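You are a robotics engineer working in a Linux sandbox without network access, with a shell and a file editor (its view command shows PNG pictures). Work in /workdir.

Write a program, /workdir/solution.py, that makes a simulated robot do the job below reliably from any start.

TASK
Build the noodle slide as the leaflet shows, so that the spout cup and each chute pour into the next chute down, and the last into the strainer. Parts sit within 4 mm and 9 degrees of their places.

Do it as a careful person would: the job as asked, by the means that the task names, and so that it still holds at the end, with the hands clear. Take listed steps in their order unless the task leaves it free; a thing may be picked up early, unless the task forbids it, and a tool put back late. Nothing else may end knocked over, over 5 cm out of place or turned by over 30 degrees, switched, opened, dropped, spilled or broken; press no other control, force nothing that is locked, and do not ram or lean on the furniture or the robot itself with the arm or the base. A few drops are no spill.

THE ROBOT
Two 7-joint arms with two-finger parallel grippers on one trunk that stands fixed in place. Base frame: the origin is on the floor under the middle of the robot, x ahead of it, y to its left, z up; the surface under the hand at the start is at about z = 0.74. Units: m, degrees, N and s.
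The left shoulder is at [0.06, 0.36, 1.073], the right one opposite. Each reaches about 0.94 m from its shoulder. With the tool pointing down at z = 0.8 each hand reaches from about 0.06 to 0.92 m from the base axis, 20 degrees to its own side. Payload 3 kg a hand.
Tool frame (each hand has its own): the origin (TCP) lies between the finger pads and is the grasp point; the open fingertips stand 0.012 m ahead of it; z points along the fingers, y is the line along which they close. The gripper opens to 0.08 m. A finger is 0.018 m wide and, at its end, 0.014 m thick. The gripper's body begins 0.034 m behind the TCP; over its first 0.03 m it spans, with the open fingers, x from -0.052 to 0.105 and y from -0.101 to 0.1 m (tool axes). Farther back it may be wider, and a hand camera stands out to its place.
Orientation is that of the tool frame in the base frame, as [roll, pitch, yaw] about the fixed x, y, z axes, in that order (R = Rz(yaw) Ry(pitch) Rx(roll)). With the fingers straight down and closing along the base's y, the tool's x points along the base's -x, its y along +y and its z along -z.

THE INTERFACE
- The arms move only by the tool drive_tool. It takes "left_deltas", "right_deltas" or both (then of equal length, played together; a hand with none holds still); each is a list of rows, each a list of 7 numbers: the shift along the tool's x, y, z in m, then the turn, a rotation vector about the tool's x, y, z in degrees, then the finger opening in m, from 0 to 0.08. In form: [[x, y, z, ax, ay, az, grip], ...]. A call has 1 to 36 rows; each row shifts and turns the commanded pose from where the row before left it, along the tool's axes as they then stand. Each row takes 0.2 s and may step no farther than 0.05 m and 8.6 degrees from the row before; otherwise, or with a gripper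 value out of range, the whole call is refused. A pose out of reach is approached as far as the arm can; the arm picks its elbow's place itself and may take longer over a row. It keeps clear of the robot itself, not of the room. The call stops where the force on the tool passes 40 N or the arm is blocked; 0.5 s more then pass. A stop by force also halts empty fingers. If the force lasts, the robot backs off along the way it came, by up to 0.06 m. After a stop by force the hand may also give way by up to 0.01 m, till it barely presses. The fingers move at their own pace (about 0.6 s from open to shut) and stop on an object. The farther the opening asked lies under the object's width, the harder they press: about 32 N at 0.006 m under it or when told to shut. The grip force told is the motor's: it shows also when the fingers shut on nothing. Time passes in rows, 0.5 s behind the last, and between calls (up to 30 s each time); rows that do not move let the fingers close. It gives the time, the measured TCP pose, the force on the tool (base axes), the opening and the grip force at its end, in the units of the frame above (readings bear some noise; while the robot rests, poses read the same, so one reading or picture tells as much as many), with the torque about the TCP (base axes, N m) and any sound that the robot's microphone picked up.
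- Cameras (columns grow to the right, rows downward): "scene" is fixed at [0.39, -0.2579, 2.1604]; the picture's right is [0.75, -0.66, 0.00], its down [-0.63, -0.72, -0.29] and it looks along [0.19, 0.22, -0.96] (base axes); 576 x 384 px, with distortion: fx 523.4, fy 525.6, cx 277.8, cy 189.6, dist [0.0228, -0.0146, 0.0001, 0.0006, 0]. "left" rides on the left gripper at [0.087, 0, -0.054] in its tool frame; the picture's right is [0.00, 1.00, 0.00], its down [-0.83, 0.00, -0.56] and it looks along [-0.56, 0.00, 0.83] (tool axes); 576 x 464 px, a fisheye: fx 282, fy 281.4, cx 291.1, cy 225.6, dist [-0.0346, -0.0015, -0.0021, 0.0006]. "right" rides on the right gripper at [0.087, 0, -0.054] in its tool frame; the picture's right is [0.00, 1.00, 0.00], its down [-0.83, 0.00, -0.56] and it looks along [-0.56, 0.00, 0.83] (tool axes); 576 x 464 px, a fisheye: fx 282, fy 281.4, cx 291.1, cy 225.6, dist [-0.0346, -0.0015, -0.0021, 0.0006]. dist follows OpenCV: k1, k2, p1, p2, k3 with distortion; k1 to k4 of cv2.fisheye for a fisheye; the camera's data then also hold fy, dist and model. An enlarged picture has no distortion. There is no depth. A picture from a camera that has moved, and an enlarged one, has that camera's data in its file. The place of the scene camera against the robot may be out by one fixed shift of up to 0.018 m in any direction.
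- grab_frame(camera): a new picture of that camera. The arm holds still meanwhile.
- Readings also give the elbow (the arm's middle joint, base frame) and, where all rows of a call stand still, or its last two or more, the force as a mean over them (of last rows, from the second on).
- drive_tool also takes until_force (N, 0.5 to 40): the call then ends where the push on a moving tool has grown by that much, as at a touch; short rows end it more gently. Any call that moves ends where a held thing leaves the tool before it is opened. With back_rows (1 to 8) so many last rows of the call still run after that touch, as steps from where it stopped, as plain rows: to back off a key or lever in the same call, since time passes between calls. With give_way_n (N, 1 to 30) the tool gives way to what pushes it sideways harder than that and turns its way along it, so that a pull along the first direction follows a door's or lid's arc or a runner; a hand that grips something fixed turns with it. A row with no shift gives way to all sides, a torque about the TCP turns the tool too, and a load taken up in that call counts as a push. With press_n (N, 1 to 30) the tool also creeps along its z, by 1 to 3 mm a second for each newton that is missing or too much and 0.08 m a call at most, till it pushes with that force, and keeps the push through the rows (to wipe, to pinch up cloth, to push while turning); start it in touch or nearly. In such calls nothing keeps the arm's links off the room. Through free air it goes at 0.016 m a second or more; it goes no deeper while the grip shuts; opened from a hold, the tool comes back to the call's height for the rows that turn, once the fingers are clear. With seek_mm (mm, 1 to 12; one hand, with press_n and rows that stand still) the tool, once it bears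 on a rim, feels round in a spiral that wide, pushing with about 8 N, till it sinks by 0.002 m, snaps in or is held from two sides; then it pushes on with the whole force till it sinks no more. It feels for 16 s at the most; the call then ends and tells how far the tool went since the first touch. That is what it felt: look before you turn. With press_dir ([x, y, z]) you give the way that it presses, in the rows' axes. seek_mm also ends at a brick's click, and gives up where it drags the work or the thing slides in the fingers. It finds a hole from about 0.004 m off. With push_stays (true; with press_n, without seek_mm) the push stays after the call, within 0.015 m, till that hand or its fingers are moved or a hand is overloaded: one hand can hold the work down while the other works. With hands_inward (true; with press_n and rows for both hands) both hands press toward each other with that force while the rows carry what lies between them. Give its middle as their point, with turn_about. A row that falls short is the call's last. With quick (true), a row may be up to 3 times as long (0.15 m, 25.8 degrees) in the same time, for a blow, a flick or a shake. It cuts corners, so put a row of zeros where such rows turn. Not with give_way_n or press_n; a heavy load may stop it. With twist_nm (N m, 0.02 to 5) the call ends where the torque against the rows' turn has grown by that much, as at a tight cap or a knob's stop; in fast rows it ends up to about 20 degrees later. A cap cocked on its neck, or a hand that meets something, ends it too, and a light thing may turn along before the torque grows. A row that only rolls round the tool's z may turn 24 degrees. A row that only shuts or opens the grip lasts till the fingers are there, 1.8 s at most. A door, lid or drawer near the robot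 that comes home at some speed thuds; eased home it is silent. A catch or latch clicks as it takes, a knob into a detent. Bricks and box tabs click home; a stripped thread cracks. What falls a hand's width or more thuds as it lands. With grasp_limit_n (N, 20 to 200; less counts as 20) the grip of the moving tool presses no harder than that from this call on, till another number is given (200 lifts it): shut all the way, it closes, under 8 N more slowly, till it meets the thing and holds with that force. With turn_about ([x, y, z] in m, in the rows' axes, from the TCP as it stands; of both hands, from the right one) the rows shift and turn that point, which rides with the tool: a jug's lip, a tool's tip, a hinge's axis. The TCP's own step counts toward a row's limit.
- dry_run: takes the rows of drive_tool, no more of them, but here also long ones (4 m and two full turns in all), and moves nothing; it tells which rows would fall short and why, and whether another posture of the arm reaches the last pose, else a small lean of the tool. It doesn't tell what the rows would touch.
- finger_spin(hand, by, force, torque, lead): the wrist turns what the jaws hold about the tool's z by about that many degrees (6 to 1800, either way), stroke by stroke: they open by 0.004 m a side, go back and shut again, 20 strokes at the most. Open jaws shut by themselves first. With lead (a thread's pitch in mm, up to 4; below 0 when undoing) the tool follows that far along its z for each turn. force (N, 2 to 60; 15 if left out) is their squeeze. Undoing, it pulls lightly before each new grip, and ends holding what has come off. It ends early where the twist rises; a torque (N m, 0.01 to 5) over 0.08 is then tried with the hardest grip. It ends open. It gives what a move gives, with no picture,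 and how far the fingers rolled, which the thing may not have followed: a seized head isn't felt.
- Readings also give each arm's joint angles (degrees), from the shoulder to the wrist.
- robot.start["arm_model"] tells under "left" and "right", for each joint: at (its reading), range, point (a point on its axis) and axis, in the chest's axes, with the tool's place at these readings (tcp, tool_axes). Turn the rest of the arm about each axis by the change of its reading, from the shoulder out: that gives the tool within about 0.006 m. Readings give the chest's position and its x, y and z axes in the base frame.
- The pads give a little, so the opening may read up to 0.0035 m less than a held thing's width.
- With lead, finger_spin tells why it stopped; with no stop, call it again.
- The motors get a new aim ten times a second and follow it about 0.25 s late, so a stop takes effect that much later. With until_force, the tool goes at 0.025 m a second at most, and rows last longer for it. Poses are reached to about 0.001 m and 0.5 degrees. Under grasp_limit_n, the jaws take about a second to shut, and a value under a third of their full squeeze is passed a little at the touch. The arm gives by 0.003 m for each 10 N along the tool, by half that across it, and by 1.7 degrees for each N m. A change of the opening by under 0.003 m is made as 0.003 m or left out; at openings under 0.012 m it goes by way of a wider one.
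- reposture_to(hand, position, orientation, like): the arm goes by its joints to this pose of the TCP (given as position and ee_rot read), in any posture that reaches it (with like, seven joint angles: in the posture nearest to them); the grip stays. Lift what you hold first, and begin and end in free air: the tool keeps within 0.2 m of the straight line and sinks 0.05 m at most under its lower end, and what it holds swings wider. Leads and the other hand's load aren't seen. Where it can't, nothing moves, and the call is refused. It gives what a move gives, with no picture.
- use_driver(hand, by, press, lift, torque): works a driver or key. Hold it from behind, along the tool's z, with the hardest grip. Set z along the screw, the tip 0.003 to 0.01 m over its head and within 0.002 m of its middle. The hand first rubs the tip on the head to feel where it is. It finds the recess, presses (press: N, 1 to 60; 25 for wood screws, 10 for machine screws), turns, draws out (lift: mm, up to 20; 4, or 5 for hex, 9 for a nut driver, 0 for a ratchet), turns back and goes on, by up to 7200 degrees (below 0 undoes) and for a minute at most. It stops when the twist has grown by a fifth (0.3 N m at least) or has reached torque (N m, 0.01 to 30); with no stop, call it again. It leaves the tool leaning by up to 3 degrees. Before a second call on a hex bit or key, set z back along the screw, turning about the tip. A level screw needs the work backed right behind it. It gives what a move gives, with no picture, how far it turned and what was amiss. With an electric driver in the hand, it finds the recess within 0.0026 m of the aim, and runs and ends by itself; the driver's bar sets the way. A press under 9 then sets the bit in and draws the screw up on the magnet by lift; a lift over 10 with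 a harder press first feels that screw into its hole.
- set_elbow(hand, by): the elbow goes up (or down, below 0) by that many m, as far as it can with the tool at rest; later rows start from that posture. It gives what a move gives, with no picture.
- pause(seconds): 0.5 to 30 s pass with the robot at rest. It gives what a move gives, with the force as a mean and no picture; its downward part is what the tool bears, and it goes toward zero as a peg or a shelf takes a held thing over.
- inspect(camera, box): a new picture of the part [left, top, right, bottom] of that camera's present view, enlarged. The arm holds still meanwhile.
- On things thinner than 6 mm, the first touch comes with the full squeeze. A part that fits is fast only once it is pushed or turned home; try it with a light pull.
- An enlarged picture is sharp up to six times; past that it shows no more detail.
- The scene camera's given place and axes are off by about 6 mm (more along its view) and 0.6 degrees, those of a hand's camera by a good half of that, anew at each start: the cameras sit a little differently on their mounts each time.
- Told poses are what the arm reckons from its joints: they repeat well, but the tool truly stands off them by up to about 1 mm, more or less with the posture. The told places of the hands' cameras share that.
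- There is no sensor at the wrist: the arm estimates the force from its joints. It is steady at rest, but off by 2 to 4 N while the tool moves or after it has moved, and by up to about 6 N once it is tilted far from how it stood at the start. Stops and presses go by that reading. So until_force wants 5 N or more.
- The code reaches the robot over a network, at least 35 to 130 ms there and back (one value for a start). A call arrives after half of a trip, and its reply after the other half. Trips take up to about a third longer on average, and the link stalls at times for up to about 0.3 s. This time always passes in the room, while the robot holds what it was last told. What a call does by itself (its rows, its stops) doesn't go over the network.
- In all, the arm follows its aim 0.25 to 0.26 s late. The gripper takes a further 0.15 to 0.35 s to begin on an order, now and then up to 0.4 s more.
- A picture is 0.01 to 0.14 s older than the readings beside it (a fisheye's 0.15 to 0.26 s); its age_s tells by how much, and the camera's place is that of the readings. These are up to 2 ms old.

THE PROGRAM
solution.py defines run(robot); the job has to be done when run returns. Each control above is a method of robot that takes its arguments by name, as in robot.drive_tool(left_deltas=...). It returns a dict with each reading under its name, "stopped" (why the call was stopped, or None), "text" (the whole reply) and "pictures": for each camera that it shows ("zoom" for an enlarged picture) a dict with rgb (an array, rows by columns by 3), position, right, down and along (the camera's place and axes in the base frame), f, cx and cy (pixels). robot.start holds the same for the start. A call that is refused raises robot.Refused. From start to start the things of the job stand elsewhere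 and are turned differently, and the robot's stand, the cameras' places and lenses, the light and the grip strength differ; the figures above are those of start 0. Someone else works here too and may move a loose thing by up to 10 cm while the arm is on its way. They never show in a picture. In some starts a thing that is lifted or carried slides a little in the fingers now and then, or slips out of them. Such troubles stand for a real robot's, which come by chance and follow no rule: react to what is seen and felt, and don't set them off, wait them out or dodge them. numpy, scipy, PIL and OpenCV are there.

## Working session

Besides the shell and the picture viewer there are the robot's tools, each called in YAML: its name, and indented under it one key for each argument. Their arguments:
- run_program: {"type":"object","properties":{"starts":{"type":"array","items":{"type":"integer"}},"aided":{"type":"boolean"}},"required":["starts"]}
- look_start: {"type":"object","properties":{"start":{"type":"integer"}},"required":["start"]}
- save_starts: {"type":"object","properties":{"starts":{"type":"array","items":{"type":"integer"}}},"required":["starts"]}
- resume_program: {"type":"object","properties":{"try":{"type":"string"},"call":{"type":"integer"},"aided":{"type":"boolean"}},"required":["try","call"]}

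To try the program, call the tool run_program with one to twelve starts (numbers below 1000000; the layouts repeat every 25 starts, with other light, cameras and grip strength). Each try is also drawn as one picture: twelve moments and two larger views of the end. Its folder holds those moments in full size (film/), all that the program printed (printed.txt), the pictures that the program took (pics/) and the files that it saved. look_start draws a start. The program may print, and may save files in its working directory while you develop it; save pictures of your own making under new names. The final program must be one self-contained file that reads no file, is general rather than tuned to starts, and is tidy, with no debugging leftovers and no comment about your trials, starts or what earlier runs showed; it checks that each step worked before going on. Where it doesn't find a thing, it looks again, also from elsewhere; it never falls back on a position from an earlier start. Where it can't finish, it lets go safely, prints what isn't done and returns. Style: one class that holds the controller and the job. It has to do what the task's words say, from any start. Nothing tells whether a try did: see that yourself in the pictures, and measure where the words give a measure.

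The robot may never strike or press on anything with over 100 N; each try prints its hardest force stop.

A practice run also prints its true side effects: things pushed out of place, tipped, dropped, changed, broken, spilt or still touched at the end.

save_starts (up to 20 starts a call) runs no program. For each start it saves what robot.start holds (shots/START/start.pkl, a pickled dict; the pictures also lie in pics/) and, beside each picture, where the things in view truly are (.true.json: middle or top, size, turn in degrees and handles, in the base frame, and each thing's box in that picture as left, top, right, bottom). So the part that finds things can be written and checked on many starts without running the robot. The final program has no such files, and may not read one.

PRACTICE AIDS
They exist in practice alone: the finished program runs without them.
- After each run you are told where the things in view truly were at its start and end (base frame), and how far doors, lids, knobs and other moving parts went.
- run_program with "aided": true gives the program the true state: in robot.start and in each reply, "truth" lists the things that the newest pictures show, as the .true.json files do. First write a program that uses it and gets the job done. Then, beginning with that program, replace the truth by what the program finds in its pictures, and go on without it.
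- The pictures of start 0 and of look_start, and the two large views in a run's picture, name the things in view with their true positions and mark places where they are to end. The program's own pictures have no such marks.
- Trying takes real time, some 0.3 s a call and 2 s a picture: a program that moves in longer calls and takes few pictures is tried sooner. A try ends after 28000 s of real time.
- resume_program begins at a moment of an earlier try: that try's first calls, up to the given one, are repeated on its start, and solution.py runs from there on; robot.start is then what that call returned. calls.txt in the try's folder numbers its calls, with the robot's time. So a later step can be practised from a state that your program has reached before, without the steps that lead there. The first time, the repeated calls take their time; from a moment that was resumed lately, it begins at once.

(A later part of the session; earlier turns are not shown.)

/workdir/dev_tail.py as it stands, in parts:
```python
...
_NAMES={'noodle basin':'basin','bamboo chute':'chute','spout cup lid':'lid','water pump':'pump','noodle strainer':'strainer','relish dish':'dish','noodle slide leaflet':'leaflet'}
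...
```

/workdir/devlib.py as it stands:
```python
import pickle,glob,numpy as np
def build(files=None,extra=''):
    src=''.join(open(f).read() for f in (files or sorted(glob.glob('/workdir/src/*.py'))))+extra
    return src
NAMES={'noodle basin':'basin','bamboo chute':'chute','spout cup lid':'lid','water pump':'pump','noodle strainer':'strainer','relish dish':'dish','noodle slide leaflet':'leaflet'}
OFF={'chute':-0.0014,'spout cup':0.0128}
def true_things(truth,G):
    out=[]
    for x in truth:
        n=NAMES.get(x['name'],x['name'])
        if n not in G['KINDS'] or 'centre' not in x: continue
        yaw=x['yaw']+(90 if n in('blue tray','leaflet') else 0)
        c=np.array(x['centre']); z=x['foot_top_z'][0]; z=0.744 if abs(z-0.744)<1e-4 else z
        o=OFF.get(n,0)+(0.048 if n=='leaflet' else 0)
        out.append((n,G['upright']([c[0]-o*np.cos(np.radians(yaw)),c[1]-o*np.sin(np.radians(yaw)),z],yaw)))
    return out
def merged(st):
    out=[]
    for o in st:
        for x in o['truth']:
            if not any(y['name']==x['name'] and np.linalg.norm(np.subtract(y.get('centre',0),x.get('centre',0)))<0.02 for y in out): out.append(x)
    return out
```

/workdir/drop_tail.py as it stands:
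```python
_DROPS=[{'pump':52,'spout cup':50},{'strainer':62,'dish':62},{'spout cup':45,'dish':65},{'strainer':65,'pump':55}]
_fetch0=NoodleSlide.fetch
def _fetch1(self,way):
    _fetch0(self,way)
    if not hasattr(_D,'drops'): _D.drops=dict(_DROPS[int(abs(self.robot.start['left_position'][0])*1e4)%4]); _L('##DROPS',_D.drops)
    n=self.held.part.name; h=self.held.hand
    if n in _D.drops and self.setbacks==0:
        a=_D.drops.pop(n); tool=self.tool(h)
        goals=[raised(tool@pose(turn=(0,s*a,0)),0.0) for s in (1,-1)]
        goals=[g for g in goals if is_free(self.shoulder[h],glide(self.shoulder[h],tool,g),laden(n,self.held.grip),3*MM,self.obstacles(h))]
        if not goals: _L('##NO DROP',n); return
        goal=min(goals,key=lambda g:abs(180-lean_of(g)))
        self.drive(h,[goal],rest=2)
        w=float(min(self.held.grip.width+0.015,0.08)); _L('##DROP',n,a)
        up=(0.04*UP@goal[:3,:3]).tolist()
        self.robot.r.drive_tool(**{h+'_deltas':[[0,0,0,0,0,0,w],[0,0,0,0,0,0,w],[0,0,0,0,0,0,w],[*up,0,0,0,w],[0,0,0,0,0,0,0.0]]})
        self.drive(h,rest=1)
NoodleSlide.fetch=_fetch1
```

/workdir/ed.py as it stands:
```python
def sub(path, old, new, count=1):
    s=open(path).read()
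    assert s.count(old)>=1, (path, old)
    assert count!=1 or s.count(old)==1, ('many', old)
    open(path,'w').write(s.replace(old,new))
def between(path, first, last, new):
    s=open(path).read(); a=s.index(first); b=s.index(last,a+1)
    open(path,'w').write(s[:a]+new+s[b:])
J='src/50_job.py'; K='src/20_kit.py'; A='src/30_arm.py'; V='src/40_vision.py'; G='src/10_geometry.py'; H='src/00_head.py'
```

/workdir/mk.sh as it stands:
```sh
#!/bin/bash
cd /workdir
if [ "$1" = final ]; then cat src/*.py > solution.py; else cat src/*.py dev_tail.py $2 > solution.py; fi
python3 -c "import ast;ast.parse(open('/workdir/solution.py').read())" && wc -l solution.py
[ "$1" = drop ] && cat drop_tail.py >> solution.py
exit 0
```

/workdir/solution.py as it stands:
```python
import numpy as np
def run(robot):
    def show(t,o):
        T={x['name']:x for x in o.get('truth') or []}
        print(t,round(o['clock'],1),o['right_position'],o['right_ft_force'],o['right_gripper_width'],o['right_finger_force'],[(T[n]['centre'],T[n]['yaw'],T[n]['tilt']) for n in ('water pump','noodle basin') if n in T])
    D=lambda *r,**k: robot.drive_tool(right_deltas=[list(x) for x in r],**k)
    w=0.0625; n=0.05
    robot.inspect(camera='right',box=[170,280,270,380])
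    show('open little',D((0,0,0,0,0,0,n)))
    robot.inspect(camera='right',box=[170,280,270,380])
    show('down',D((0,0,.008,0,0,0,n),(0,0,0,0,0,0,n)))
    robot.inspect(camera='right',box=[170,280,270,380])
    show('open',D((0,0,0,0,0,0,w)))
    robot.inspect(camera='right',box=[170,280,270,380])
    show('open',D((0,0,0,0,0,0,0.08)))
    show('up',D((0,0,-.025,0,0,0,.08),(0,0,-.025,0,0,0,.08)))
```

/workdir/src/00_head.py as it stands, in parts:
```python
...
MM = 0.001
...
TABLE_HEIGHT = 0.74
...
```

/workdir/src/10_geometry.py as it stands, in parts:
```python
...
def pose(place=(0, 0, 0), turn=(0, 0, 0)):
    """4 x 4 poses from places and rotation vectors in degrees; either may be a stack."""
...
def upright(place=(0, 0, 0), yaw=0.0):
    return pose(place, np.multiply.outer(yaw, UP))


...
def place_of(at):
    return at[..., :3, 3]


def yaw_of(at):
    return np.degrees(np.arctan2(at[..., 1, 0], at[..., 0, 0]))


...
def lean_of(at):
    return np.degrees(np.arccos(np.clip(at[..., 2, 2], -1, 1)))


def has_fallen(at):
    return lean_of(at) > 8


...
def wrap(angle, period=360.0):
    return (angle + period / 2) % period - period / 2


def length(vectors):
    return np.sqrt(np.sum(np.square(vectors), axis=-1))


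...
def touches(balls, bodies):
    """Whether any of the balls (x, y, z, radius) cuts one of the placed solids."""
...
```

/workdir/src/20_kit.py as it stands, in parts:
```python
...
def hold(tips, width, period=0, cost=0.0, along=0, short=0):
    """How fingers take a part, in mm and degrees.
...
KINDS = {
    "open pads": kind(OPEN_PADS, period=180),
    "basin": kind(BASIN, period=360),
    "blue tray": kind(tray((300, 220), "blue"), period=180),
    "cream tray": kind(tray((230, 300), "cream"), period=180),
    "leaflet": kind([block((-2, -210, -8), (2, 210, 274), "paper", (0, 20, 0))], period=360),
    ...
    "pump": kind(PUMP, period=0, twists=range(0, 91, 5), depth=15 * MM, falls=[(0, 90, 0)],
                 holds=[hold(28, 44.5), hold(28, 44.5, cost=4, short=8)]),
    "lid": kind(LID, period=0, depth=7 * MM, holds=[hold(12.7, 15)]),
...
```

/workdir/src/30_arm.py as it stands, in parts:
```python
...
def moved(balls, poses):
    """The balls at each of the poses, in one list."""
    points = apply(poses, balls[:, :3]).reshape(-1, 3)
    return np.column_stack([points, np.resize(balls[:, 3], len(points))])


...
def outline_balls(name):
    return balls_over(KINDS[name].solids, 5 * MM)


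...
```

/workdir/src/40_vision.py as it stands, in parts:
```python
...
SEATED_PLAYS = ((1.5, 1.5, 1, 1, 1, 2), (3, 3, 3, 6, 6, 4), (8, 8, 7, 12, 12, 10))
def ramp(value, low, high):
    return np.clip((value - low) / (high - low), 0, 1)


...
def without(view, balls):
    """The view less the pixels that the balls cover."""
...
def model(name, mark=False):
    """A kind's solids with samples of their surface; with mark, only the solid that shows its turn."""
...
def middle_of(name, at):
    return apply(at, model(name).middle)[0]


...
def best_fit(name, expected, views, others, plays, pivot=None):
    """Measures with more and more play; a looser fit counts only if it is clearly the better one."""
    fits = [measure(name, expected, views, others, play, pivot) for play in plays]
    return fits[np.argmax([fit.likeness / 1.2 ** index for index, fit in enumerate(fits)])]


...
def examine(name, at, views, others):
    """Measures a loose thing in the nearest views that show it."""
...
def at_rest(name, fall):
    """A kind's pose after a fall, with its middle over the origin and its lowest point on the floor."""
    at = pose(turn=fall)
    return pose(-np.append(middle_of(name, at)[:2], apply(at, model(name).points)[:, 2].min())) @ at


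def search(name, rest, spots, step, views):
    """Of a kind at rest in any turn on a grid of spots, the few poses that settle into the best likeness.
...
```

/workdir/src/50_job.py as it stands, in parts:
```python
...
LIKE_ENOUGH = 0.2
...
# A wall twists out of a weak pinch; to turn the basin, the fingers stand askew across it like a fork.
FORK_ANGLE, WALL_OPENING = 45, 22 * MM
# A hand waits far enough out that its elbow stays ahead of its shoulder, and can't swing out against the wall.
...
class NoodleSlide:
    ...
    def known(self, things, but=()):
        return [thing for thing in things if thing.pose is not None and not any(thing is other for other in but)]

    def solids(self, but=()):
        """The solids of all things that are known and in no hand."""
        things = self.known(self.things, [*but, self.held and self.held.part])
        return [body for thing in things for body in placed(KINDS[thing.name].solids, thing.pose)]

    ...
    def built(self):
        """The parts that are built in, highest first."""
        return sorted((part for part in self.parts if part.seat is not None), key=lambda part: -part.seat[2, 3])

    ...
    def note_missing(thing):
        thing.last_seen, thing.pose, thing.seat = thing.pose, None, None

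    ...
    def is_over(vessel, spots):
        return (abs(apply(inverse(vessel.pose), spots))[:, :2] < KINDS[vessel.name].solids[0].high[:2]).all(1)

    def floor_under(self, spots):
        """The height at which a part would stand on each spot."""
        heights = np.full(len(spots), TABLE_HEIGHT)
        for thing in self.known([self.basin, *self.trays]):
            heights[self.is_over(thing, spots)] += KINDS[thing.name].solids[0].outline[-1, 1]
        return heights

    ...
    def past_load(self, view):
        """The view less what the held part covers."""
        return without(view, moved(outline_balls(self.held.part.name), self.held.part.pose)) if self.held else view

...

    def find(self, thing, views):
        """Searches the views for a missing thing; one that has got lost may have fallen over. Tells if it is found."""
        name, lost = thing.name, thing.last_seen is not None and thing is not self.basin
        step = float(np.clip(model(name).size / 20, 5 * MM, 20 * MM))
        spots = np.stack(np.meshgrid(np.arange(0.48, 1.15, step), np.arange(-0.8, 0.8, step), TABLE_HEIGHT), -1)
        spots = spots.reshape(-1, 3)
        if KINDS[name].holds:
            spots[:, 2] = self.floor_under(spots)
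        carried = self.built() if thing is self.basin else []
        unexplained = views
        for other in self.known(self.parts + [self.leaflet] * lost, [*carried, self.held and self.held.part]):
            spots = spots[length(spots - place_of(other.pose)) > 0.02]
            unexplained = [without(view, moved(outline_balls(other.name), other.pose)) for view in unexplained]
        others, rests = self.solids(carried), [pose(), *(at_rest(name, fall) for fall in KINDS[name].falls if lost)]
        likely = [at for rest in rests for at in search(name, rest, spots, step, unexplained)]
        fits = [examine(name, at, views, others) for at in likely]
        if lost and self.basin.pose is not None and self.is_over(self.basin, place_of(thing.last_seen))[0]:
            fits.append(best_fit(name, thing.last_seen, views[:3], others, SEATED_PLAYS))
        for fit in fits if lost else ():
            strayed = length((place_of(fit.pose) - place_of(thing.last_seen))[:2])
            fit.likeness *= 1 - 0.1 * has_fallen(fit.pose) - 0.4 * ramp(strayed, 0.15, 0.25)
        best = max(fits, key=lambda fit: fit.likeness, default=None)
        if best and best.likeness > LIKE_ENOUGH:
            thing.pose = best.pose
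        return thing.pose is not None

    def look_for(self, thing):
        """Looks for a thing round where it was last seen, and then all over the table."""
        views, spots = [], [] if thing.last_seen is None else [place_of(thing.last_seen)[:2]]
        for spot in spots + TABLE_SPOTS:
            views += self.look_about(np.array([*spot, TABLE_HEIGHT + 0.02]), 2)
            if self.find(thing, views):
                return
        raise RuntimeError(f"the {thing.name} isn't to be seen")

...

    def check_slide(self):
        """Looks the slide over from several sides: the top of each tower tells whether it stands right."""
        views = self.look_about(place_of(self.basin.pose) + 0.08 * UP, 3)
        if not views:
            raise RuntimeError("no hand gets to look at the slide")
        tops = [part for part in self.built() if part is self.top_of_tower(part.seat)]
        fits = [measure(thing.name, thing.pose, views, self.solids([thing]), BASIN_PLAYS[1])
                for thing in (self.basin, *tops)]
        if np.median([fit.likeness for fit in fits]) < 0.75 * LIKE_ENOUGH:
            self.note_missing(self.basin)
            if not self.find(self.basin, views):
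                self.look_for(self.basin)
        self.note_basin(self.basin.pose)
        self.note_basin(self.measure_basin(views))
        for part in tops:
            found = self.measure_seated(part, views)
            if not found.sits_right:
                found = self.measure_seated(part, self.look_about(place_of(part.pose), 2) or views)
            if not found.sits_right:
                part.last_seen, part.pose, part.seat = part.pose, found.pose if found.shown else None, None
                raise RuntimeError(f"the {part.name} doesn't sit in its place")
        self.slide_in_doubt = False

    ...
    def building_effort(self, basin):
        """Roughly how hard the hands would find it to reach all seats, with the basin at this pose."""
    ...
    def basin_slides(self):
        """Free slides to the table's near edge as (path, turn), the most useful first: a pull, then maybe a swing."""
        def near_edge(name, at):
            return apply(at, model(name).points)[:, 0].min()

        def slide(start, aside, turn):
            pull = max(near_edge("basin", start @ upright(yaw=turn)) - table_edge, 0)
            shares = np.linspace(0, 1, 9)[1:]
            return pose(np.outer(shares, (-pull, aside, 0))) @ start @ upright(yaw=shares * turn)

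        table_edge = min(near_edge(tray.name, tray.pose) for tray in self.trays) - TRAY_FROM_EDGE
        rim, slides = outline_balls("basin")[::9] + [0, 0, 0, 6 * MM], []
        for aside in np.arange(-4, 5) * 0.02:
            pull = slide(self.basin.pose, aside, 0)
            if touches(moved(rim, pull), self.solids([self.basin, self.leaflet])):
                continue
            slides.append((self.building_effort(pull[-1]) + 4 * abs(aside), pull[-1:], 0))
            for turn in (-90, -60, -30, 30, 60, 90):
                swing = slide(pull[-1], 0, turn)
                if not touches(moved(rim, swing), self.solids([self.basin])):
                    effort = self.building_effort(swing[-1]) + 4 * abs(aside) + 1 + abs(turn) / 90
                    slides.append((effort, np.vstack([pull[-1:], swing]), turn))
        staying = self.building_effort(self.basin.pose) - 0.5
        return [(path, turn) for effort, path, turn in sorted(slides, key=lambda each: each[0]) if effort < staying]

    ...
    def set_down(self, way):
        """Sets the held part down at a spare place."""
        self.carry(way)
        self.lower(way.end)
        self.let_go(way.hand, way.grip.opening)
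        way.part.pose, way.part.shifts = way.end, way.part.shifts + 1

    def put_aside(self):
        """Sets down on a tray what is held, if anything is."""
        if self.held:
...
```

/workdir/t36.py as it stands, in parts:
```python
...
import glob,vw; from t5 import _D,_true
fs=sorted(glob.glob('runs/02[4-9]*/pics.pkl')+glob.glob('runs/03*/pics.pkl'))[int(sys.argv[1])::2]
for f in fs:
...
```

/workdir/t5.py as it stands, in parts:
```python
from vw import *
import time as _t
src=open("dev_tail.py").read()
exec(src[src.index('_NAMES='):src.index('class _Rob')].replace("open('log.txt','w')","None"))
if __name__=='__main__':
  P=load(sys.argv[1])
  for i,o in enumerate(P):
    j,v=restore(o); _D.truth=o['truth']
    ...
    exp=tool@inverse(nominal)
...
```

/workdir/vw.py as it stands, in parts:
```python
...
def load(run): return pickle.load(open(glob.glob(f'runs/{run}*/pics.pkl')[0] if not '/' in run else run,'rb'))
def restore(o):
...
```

```bash
cd /workdir && python3 - <<'E'
from ed import *
between(J,'    def find(self, thing, views):','    def look_for','''    def guesses(self, thing, views, but, lost):
        """Likely poses of a missing thing, by what the known things leave unexplained in the views."""
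        name, step = thing.name, float(np.clip(model(thing.name).size / 20, 5 * MM, 20 * MM))
        spots = np.stack(np.meshgrid(np.arange(0.48, 1.15, step), np.arange(-0.8, 0.8, step), TABLE_HEIGHT), -1)
        spots = spots.reshape(-1, 3)
        if KINDS[name].holds:
            spots[:, 2] = self.floor_under(spots)
        for other in self.known(self.parts + [self.leaflet] * lost, [*but, self.held and self.held.part]):
            spots = spots[length(spots - place_of(other.pose)) > 0.02]
            views = [without(view, moved(outline_balls(other.name), other.pose)) for view in views]
        rests = [pose(), *(at_rest(name, fall) for fall in KINDS[name].falls if lost)]
        return [at for rest in rests for at in search(name, rest, spots, step, views)]

    def stood_up(self, name, at):
        """The two poses in which a kind stands with its middle, and its length, where they are at this pose."""
        spot = middle_of(name, at)
        spot[2] = self.floor_under(spot[None])[0]
        return upright(spot, yaw_of(at) + np.array([0, 180])) @ pose(model(name).middle * [-1, -1, 0])

    def find(self, thing, views):
        """Searches the views for a missing thing, and tells if it is found.

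        A part that has got lost may have fallen over or gone far, but more likely it has done neither.
        """
        def credit(fit):
            strayed = length((place_of(fit.pose) - place_of(thing.last_seen))[:2]) if lost else 0
            return fit.likeness * (1 - 0.15 * has_fallen(fit.pose) - 0.4 * ramp(strayed, 0.15, 0.25))

        name, lost = thing.name, thing.last_seen is not None and thing is not self.basin
        carried = self.built() if thing is self.basin else []
        others = self.solids(carried)
        fits = [examine(name, at, views, others) for at in self.guesses(thing, views, carried, lost)]
        if lost:
            for at in [thing.last_seen, *(fit.pose for fit in sorted(fits, key=credit)[-2:])]:
                fits += [examine(name, standing, views, others) for standing in self.stood_up(name, at)]
            if self.basin.pose is not None and self.is_over(self.basin, place_of(thing.last_seen))[0]:
                fits.append(best_fit(name, thing.last_seen, views[:3], others, SEATED_PLAYS))
        if fits and max(map(credit, fits)) > LIKE_ENOUGH:
            thing.pose = max(fits, key=credit).pose
        return thing.pose is not None

''')
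sub(J,'''        """Sets the held part down at a spare place."""''','''        """Sets the held part down at a spare place; if it has given trouble, it is then looked at afresh."""''')
sub(J,'''way.part.shifts + 1
''','''way.part.shifts + 1
        if self.setbacks:
            self.note_missing(way.part)
''')
sub(J,"if not touches(moved(rim, swing), self.solids([self.basin])):","if not touches(moved(rim + [0, 0, 0, FORK_PLAY], swing), self.solids([self.basin])):")
sub(J,"FORK_ANGLE, WALL_OPENING = 45, 22 * MM","FORK_ANGLE, FORK_PLAY, WALL_OPENING = 45, 12 * MM, 22 * MM")
sub(K,"holds=[hold(28, 44.5), hold(28, 44.5, cost=4, short=8)]),","holds=[hold(24, 44.5), hold(28, 44.5, cost=2), hold(28, 44.5, cost=4, short=8)]),")
E
cat > t34.py <<'E'
from t5 import *
import vw, time as _t
ex=examine
def e2(n,at,v,o):
    m=ex(n,at,v,o); print('   ',round(m.likeness,2),middle_of(n,m.pose)*1000,round(yaw_of(m.pose)),round(lean_of(m.pose))); return m
vw.examine=e2
P=load('038_start128')
js=[restore(P[i]) for i in (30,31)]; j=js[-1][0]
part=[p for p in j.parts if p.pose is None][0]; t0=_t.time()
r=j.find(part,[v for _,v in js])
print(r,r and (middle_of(part.name,part.pose)*1000,yaw_of(part.pose),lean_of(part.pose)),_t.time()-t0)
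E
python3 t34.py | tail -9; (python3 tplan.py 3 6 18 10 > r1.txt 2>&1 & python3 tplan.py 11 12 17 21 7 1 > r2.txt 2>&1; wait); cat r1.txt r2.txt | cut -c1-250
```

```text
    0.22 [708.54 324.72 774.38] 7 22
    0.22 [710.96 324.96 767.81] 6 25
    0.19 [702.92 325.73 769.32] 0 0
    0.18 [702.3  325.73 769.64] -177 0
    0.16 [696.53 325.88 770.26] -178 0
    0.22 [699.37 325.76 770.14] 1 0
    0.15 [700.31 326.06 770.24] -178 0
    0.21 [699.36 325.76 770.12] 1 0
True (array([699.37, 325.76, 770.14]), np.float64(0.5411230216337396), np.float64(0.01895143876066537)) 2.6212446689605713
3 right shift [-0.09  0.02] turn 30 t2: chute:l0/4.8@-45 t6
6 right shift [-0.09 -0.04] turn -90 t2: pump:r-50/11.2 spout cup:r-50/4.9 t8
18 right shift [-0.07 -0.04] turn 0 t1: CLEAR strainer pump*:r0/0.0 pump:NONE tallest p*:l0/5.5 spout cup:r40/9.0 t27
10 left shift [-0.08  0.04] turn 0 t1: CLEAR spout cup pump*:r-20/0.2 pump*:r-40/15.6@-4 tallest p*:l0/5.2 t11
11 left shift [-0.1  0. ] turn 0 t1: pump*:r-40/8.6 chute*:l-10/5.5 spout cup*:r30/8.5 t12
12 right shift [-0.12 -0.04] turn 0 t0: spout cup*:r0/5.0 t8
17 right shift [-0.13 -0.02] turn 0 t0: chute:r-40/6.2N@-45 t5
21 right shift [-0.12 -0.02] turn 0 t0: chute:l0/3.0N@15 spout cup*:r-30/7.8 t7
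7 right shift [-0.11  0.  ] turn 0 t0: spout cup*:r-30/5.5 t5
1 right shift [-0.13  0.  ] turn 0 t0: t3
```

```bash
cd /workdir && python3 - <<'E'
from ed import *
sub(J,'''                if not touches(moved(rim + [0, 0, 0, FORK_PLAY], swing), self.solids([self.basin])):
                    effort = self.building_effort(swing[-1]) + 4 * abs(aside) + 1 + abs(turn) / 90
''','''                swept, others = moved(rim, swing), self.solids([self.basin])
                if not touches(swept, others):
                    effort = self.building_effort(swing[-1]) + 4 * abs(aside) + 1 + abs(turn) / 90
                    effort += 4 * touches(swept + [0, 0, 0, FORK_PLAY], others)
''')
sub(J,"0.15 * has_fallen(fit.pose)","0.2 * has_fallen(fit.pose)")
E
python3 tplan.py 3 6 18; grep -H "find ('.*lean [0-9.]*/[1-9][0-9]" runs/0[23]*/log.txt | sed 's/, (\[.*err/ err/' | cut -c1-170
```

```text
3 right shift [-0.09  0.02] turn 30 t2: chute:l0/4.8@-45 t6
6 right shift [-0.09 -0.04] turn -90 t2: pump:r-50/11.2 spout cup:r-50/4.9 t8
18 right shift [-0.09 -0.04] turn -60 t2: spout cup:r-50/6.7 t8
runs/024_start22/log.txt: 161  322.4   446   find ('chute' err [-0.4  4.1 29.8] yaw -175.8 lean 0.0/29')) cpu 0.4
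runs/025_start105/log.txt: 130  277.8   746   find ('chute' err [ 0.  -1.1 33.2] yaw 0.1 lean 26.5/26')) cpu 2.0
runs/025_start105/log.txt: 153  331.0   866   find ('short pillar' err [-0.   0.3 16.3] yaw -0.1 lean 89.9/90')) cpu 1.4
runs/025_start13/log.txt: 117  246.7   652   find ('chute' err [-1.6 -1.8 29.5] yaw 0.2 lean 25.7/26')) cpu 1.9
runs/025_start13/log.txt: 142  312.8   808   find ('short pillar' err [-0.5 -0.2 11.9] yaw 1.1 lean 89.9/90')) cpu 1.1
runs/025_start22/log.txt: 152  318.3   854   find ('short pillar' err [ 0.4 -0.8 14.3] yaw -4.2 lean 89.0/90')) cpu 1.1
runs/026_start105/log.txt: 137  294.0   421   find ('short pillar' err [13.   6.4 15.1] yaw -17.7 lean 90.8/90')) cpu 1.2
runs/026_start13/log.txt: 130  284.8   417   find ('short pillar' err [ 0.8  0.8 17. ] yaw 15.1 lean 89.5/90')) cpu 1.1
runs/026_start22/log.txt: 132  280.8   424   find ('short pillar' err [ 0.7 -0.5 17.3] yaw -4.2 lean 90.6/90')) cpu 1.3
runs/027_start13/log.txt: 117  248.5   424   find ('short pillar' err [ 0.5  0.5 13.5] yaw 17.6 lean 89.6/90')) cpu 1.3
runs/027_start13/log.txt: 175  386.2   677   find ('chute' err [ 1.1 -0.  35.4] yaw -0.2 lean 26.0/26')) cpu 2.6
runs/027_start22/log.txt: 181  396.4   737   find ('short pillar' err [ 0.5  0.5 17.9] yaw -1.0 lean 88.8/90')) cpu 1.8
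runs/027_start7/log.txt: 126  254.9   424   find ('short pillar' err [-0.2 -0.6 16.8] yaw 2.7 lean 90.4/90')) cpu 1.7
runs/029_start22/log.txt: 115  253.3   456   find ('short pillar' err [-0.9 -0.4 13.7] yaw 38.6 lean 87.6/90')) cpu 1.7
runs/037_start128/log.txt:  67  164.8   318   find ('strainer' err [ 307.5 -560.5   16.9] yaw 0.0 lean 0.0/78')) cpu 1.2
runs/037_start210/log.txt:  92  257.4   461   find ('spout cup' err [-1.4  0.4 42.7] yaw -1.7 lean 63.7/63')) cpu 2.2
runs/037_start227/log.txt:  68  157.1   305   find ('strainer' err [ 243.3 -218.6   12.1] yaw 0.0 lean 0.0/78')) cpu 1.0
runs/038_start227/log.txt: 112  282.9   375   find ('strainer' err [-0.4  1.6 42.2] yaw 0.0 lean 78.4/78')) cpu 0.8
runs/038_start227/log.txt: 193  441.4   613   find ('dish' err [-1.1  3.4  7.1] yaw 0.0 lean 79.2/180')) cpu 0.6
```

```bash
cd /workdir && cat > t37.py <<'E'
from t5 import *
import glob,re,vw; from t5 import _D,_true,_NAMES
ex=examine; got=[]
def e2(n,at,v,o):
    m=ex(n,at,v,o); got.append(m); return m
vw.examine=e2
fs=sorted(glob.glob('runs/02[4-9]*/log.txt')+glob.glob('runs/03*/log.txt'))[int(sys.argv[1])::2]
for f in fs:
  pics=[];cases=[]
  for l in open(f):
    m=re.search(r'PIC (\d+)',l)
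    if m: pics.append(int(m[1]))
    elif 'RAISES' in l or 'look_for' in l or 'check_slide' in l: pics=[]
    m=re.search(r"^ *(\d+).* find \('(.*?)', \(",l)
    if m and int(m[1])>25 and m[2]!='basin' and pics: cases.append((m[2],list(pics)))
  if not cases: continue
  try: P=load(f.replace('log.txt','pics.pkl'))
  except Exception: continue
  for name,idx in cases:
    try:
      js=[restore(P[i]) for i in idx]; j=js[-1][0]; part=[p for p in j.parts if p.name==name and p.pose is None][0]; got.clear()
      ok=j.find(part,[j.past_load(v) for _,v in js])
    except Exception as e: print(f[5:17],name,'ERR',repr(e)[:60]); continue
    T=[x for i in idx for x in P[i]['truth'] if _NAMES.get(x['name'],x['name'])==name]
    t=min(T,key=lambda x:length(middle_of(name,part.pose)-x['centre'])) if ok and T else None
    up=max([m.likeness for m in got if not has_fallen(m.pose)],default=0); fa=max([m.likeness for m in got if has_fallen(m.pose)],default=0)
    print(f[5:17],name,t and 'd %.0f lean %.0f/%s yaw %.0f'%(1000*length(middle_of(name,part.pose)-t['centre']),lean_of(part.pose),t['tilt'],wrap(yaw_of(part.pose)-t['yaw']) if name in('chute','spout cup') else 0),'up %.2f fallen %.2f'%(up,fa),flush=True)
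E
(python3 t37.py 0 > r1.txt 2>&1 & python3 t37.py 1 > r2.txt 2>&1; wait); cat r1.txt r2.txt | sort -k2 | cut -c1-120
```

```text
027_start13/ chute d 0 lean 0/0 yaw -0 up 0.48 fallen 0.39
026_start105 chute d 0 lean 0/0 yaw 0 up 0.45 fallen 0.42
038_start128 chute d 0 lean 0/0 yaw 1 up 0.22 fallen 0.26
025_start13/ chute d 1 lean 0/0 yaw -0 up 0.49 fallen 0.39
027_start105 chute d 1 lean 0/0 yaw -0 up 0.51 fallen 0.39
026_start2/l chute d 1 lean 0/0 yaw -0 up 0.57 fallen 0.51
038_start128 chute d 1 lean 0/0 yaw 0 up 0.38 fallen 0.36
025_start105 chute d 1 lean 0/0 yaw 0 up 0.41 fallen 0.40
025_start110 chute d 1 lean 0/0 yaw 0 up 0.42 fallen 0.46
026_start22/ chute d 1 lean 0/0 yaw 0 up 0.43 fallen 0.38
025_start22/ chute d 1 lean 0/0 yaw 0 up 0.61 fallen 0.55
024_start22/ chute d 1 lean 30/29 yaw -0 up 0.23 fallen 0.48
025_start13/ chute d 2 lean 0/0 yaw -1 up 0.45 fallen 0.30
026_start13/ chute d 2 lean 0/0 yaw -1 up 0.45 fallen 0.42
024_start110 dish d 1 lean 0/0 yaw 0 up 0.39 fallen 0.41
038_start227 dish d 1 lean 0/0 yaw 0 up 0.43 fallen 0.33
038_start227 dish d 2 lean 0/0 yaw 0 up 0.51 fallen 0.32
038_start227 dish d 2 lean 0/0 yaw 0 up 0.52 fallen 0.37
038_start227 pump d 1 lean 0/0 yaw 0 up 0.39 fallen 0.13
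031_start106 pump d 2 lean 0/0 yaw 0 up 0.50 fallen 0.23
026_start105 short pillar d 1 lean 0/0 yaw 0 up 0.28 fallen 0.16
025_start22/ short pillar d 1 lean 0/0 yaw 0 up 0.29 fallen 0.26
026_start22/ short pillar d 1 lean 0/0 yaw 0 up 0.36 fallen 0.33
025_start13/ short pillar d 1 lean 0/0 yaw 0 up 0.37 fallen 0.14
027_start22/ short pillar d 1 lean 0/0 yaw 0 up 0.55 fallen 0.21
027_start7/l short pillar d 1 lean 0/0 yaw 0 up 0.58 fallen 0.11
027_start105 short pillar d 1 lean 0/0 yaw 0 up 0.58 fallen 0.19
026_start13/ short pillar d 1 lean 89/90 yaw 0 up 0.23 fallen 0.29
025_start110 short pillar d 2 lean 0/0 yaw 0 up 0.28 fallen 0.16
025_start105 short pillar d 2 lean 0/0 yaw 0 up 0.43 fallen 0.26
026_start2/l short pillar d 2 lean 0/0 yaw 0 up 0.45 fallen 0.20
027_start13/ short pillar d 2 lean 0/0 yaw 0 up 0.55 fallen 0.18
029_start22/ short pillar d 3 lean 88/90 yaw 0 up 0.10 fallen 0.62
025_start110 shortest pillar d 1 lean 0/0 yaw 0 up 0.20 fallen 0.17
025_start13/ shortest pillar d 1 lean 0/0 yaw 0 up 0.23 fallen 0.17
025_start105 shortest pillar d 2 lean 0/0 yaw 0 up 0.21 fallen 0.21
025_start22/ shortest pillar d 2 lean 0/0 yaw 0 up 0.22 fallen 0.17
037_start210 spout cup d 0 lean 64/63 yaw -2 up 0.12 fallen 0.40
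037_start227 strainer d 1 lean 0/0 yaw 0 up 0.36 fallen 0.27
037_start128 strainer d 1 lean 0/0 yaw 0 up 0.62 fallen 0.30
038_start227 strainer d 2 lean 78/78 yaw 0 up 0.24 fallen 0.57
027_start22/ tall pillar d 1 lean 0/0 yaw 0 up 0.53 fallen 0.22
026_start2/l tallest pillar d 1 lean 0/0 yaw 0 up 0.42 fallen 0.12
031_start143 tallest pillar d 1 lean 0/0 yaw 0 up 0.58 fallen 0.19
025_start22/ tallest pillar d 2 lean 0/0 yaw 0 up 0.58 fallen 0.25
027_start22/ tallest pillar d 3 lean 0/0 yaw 0 up 0.54 fallen 0.19
```

```bash
cd /workdir && ./mk.sh && rm -rf src_old src_old2 src_old3 src_old4 src_old5 && cp -r src src_old7
```

```text
1799 solution.py
```

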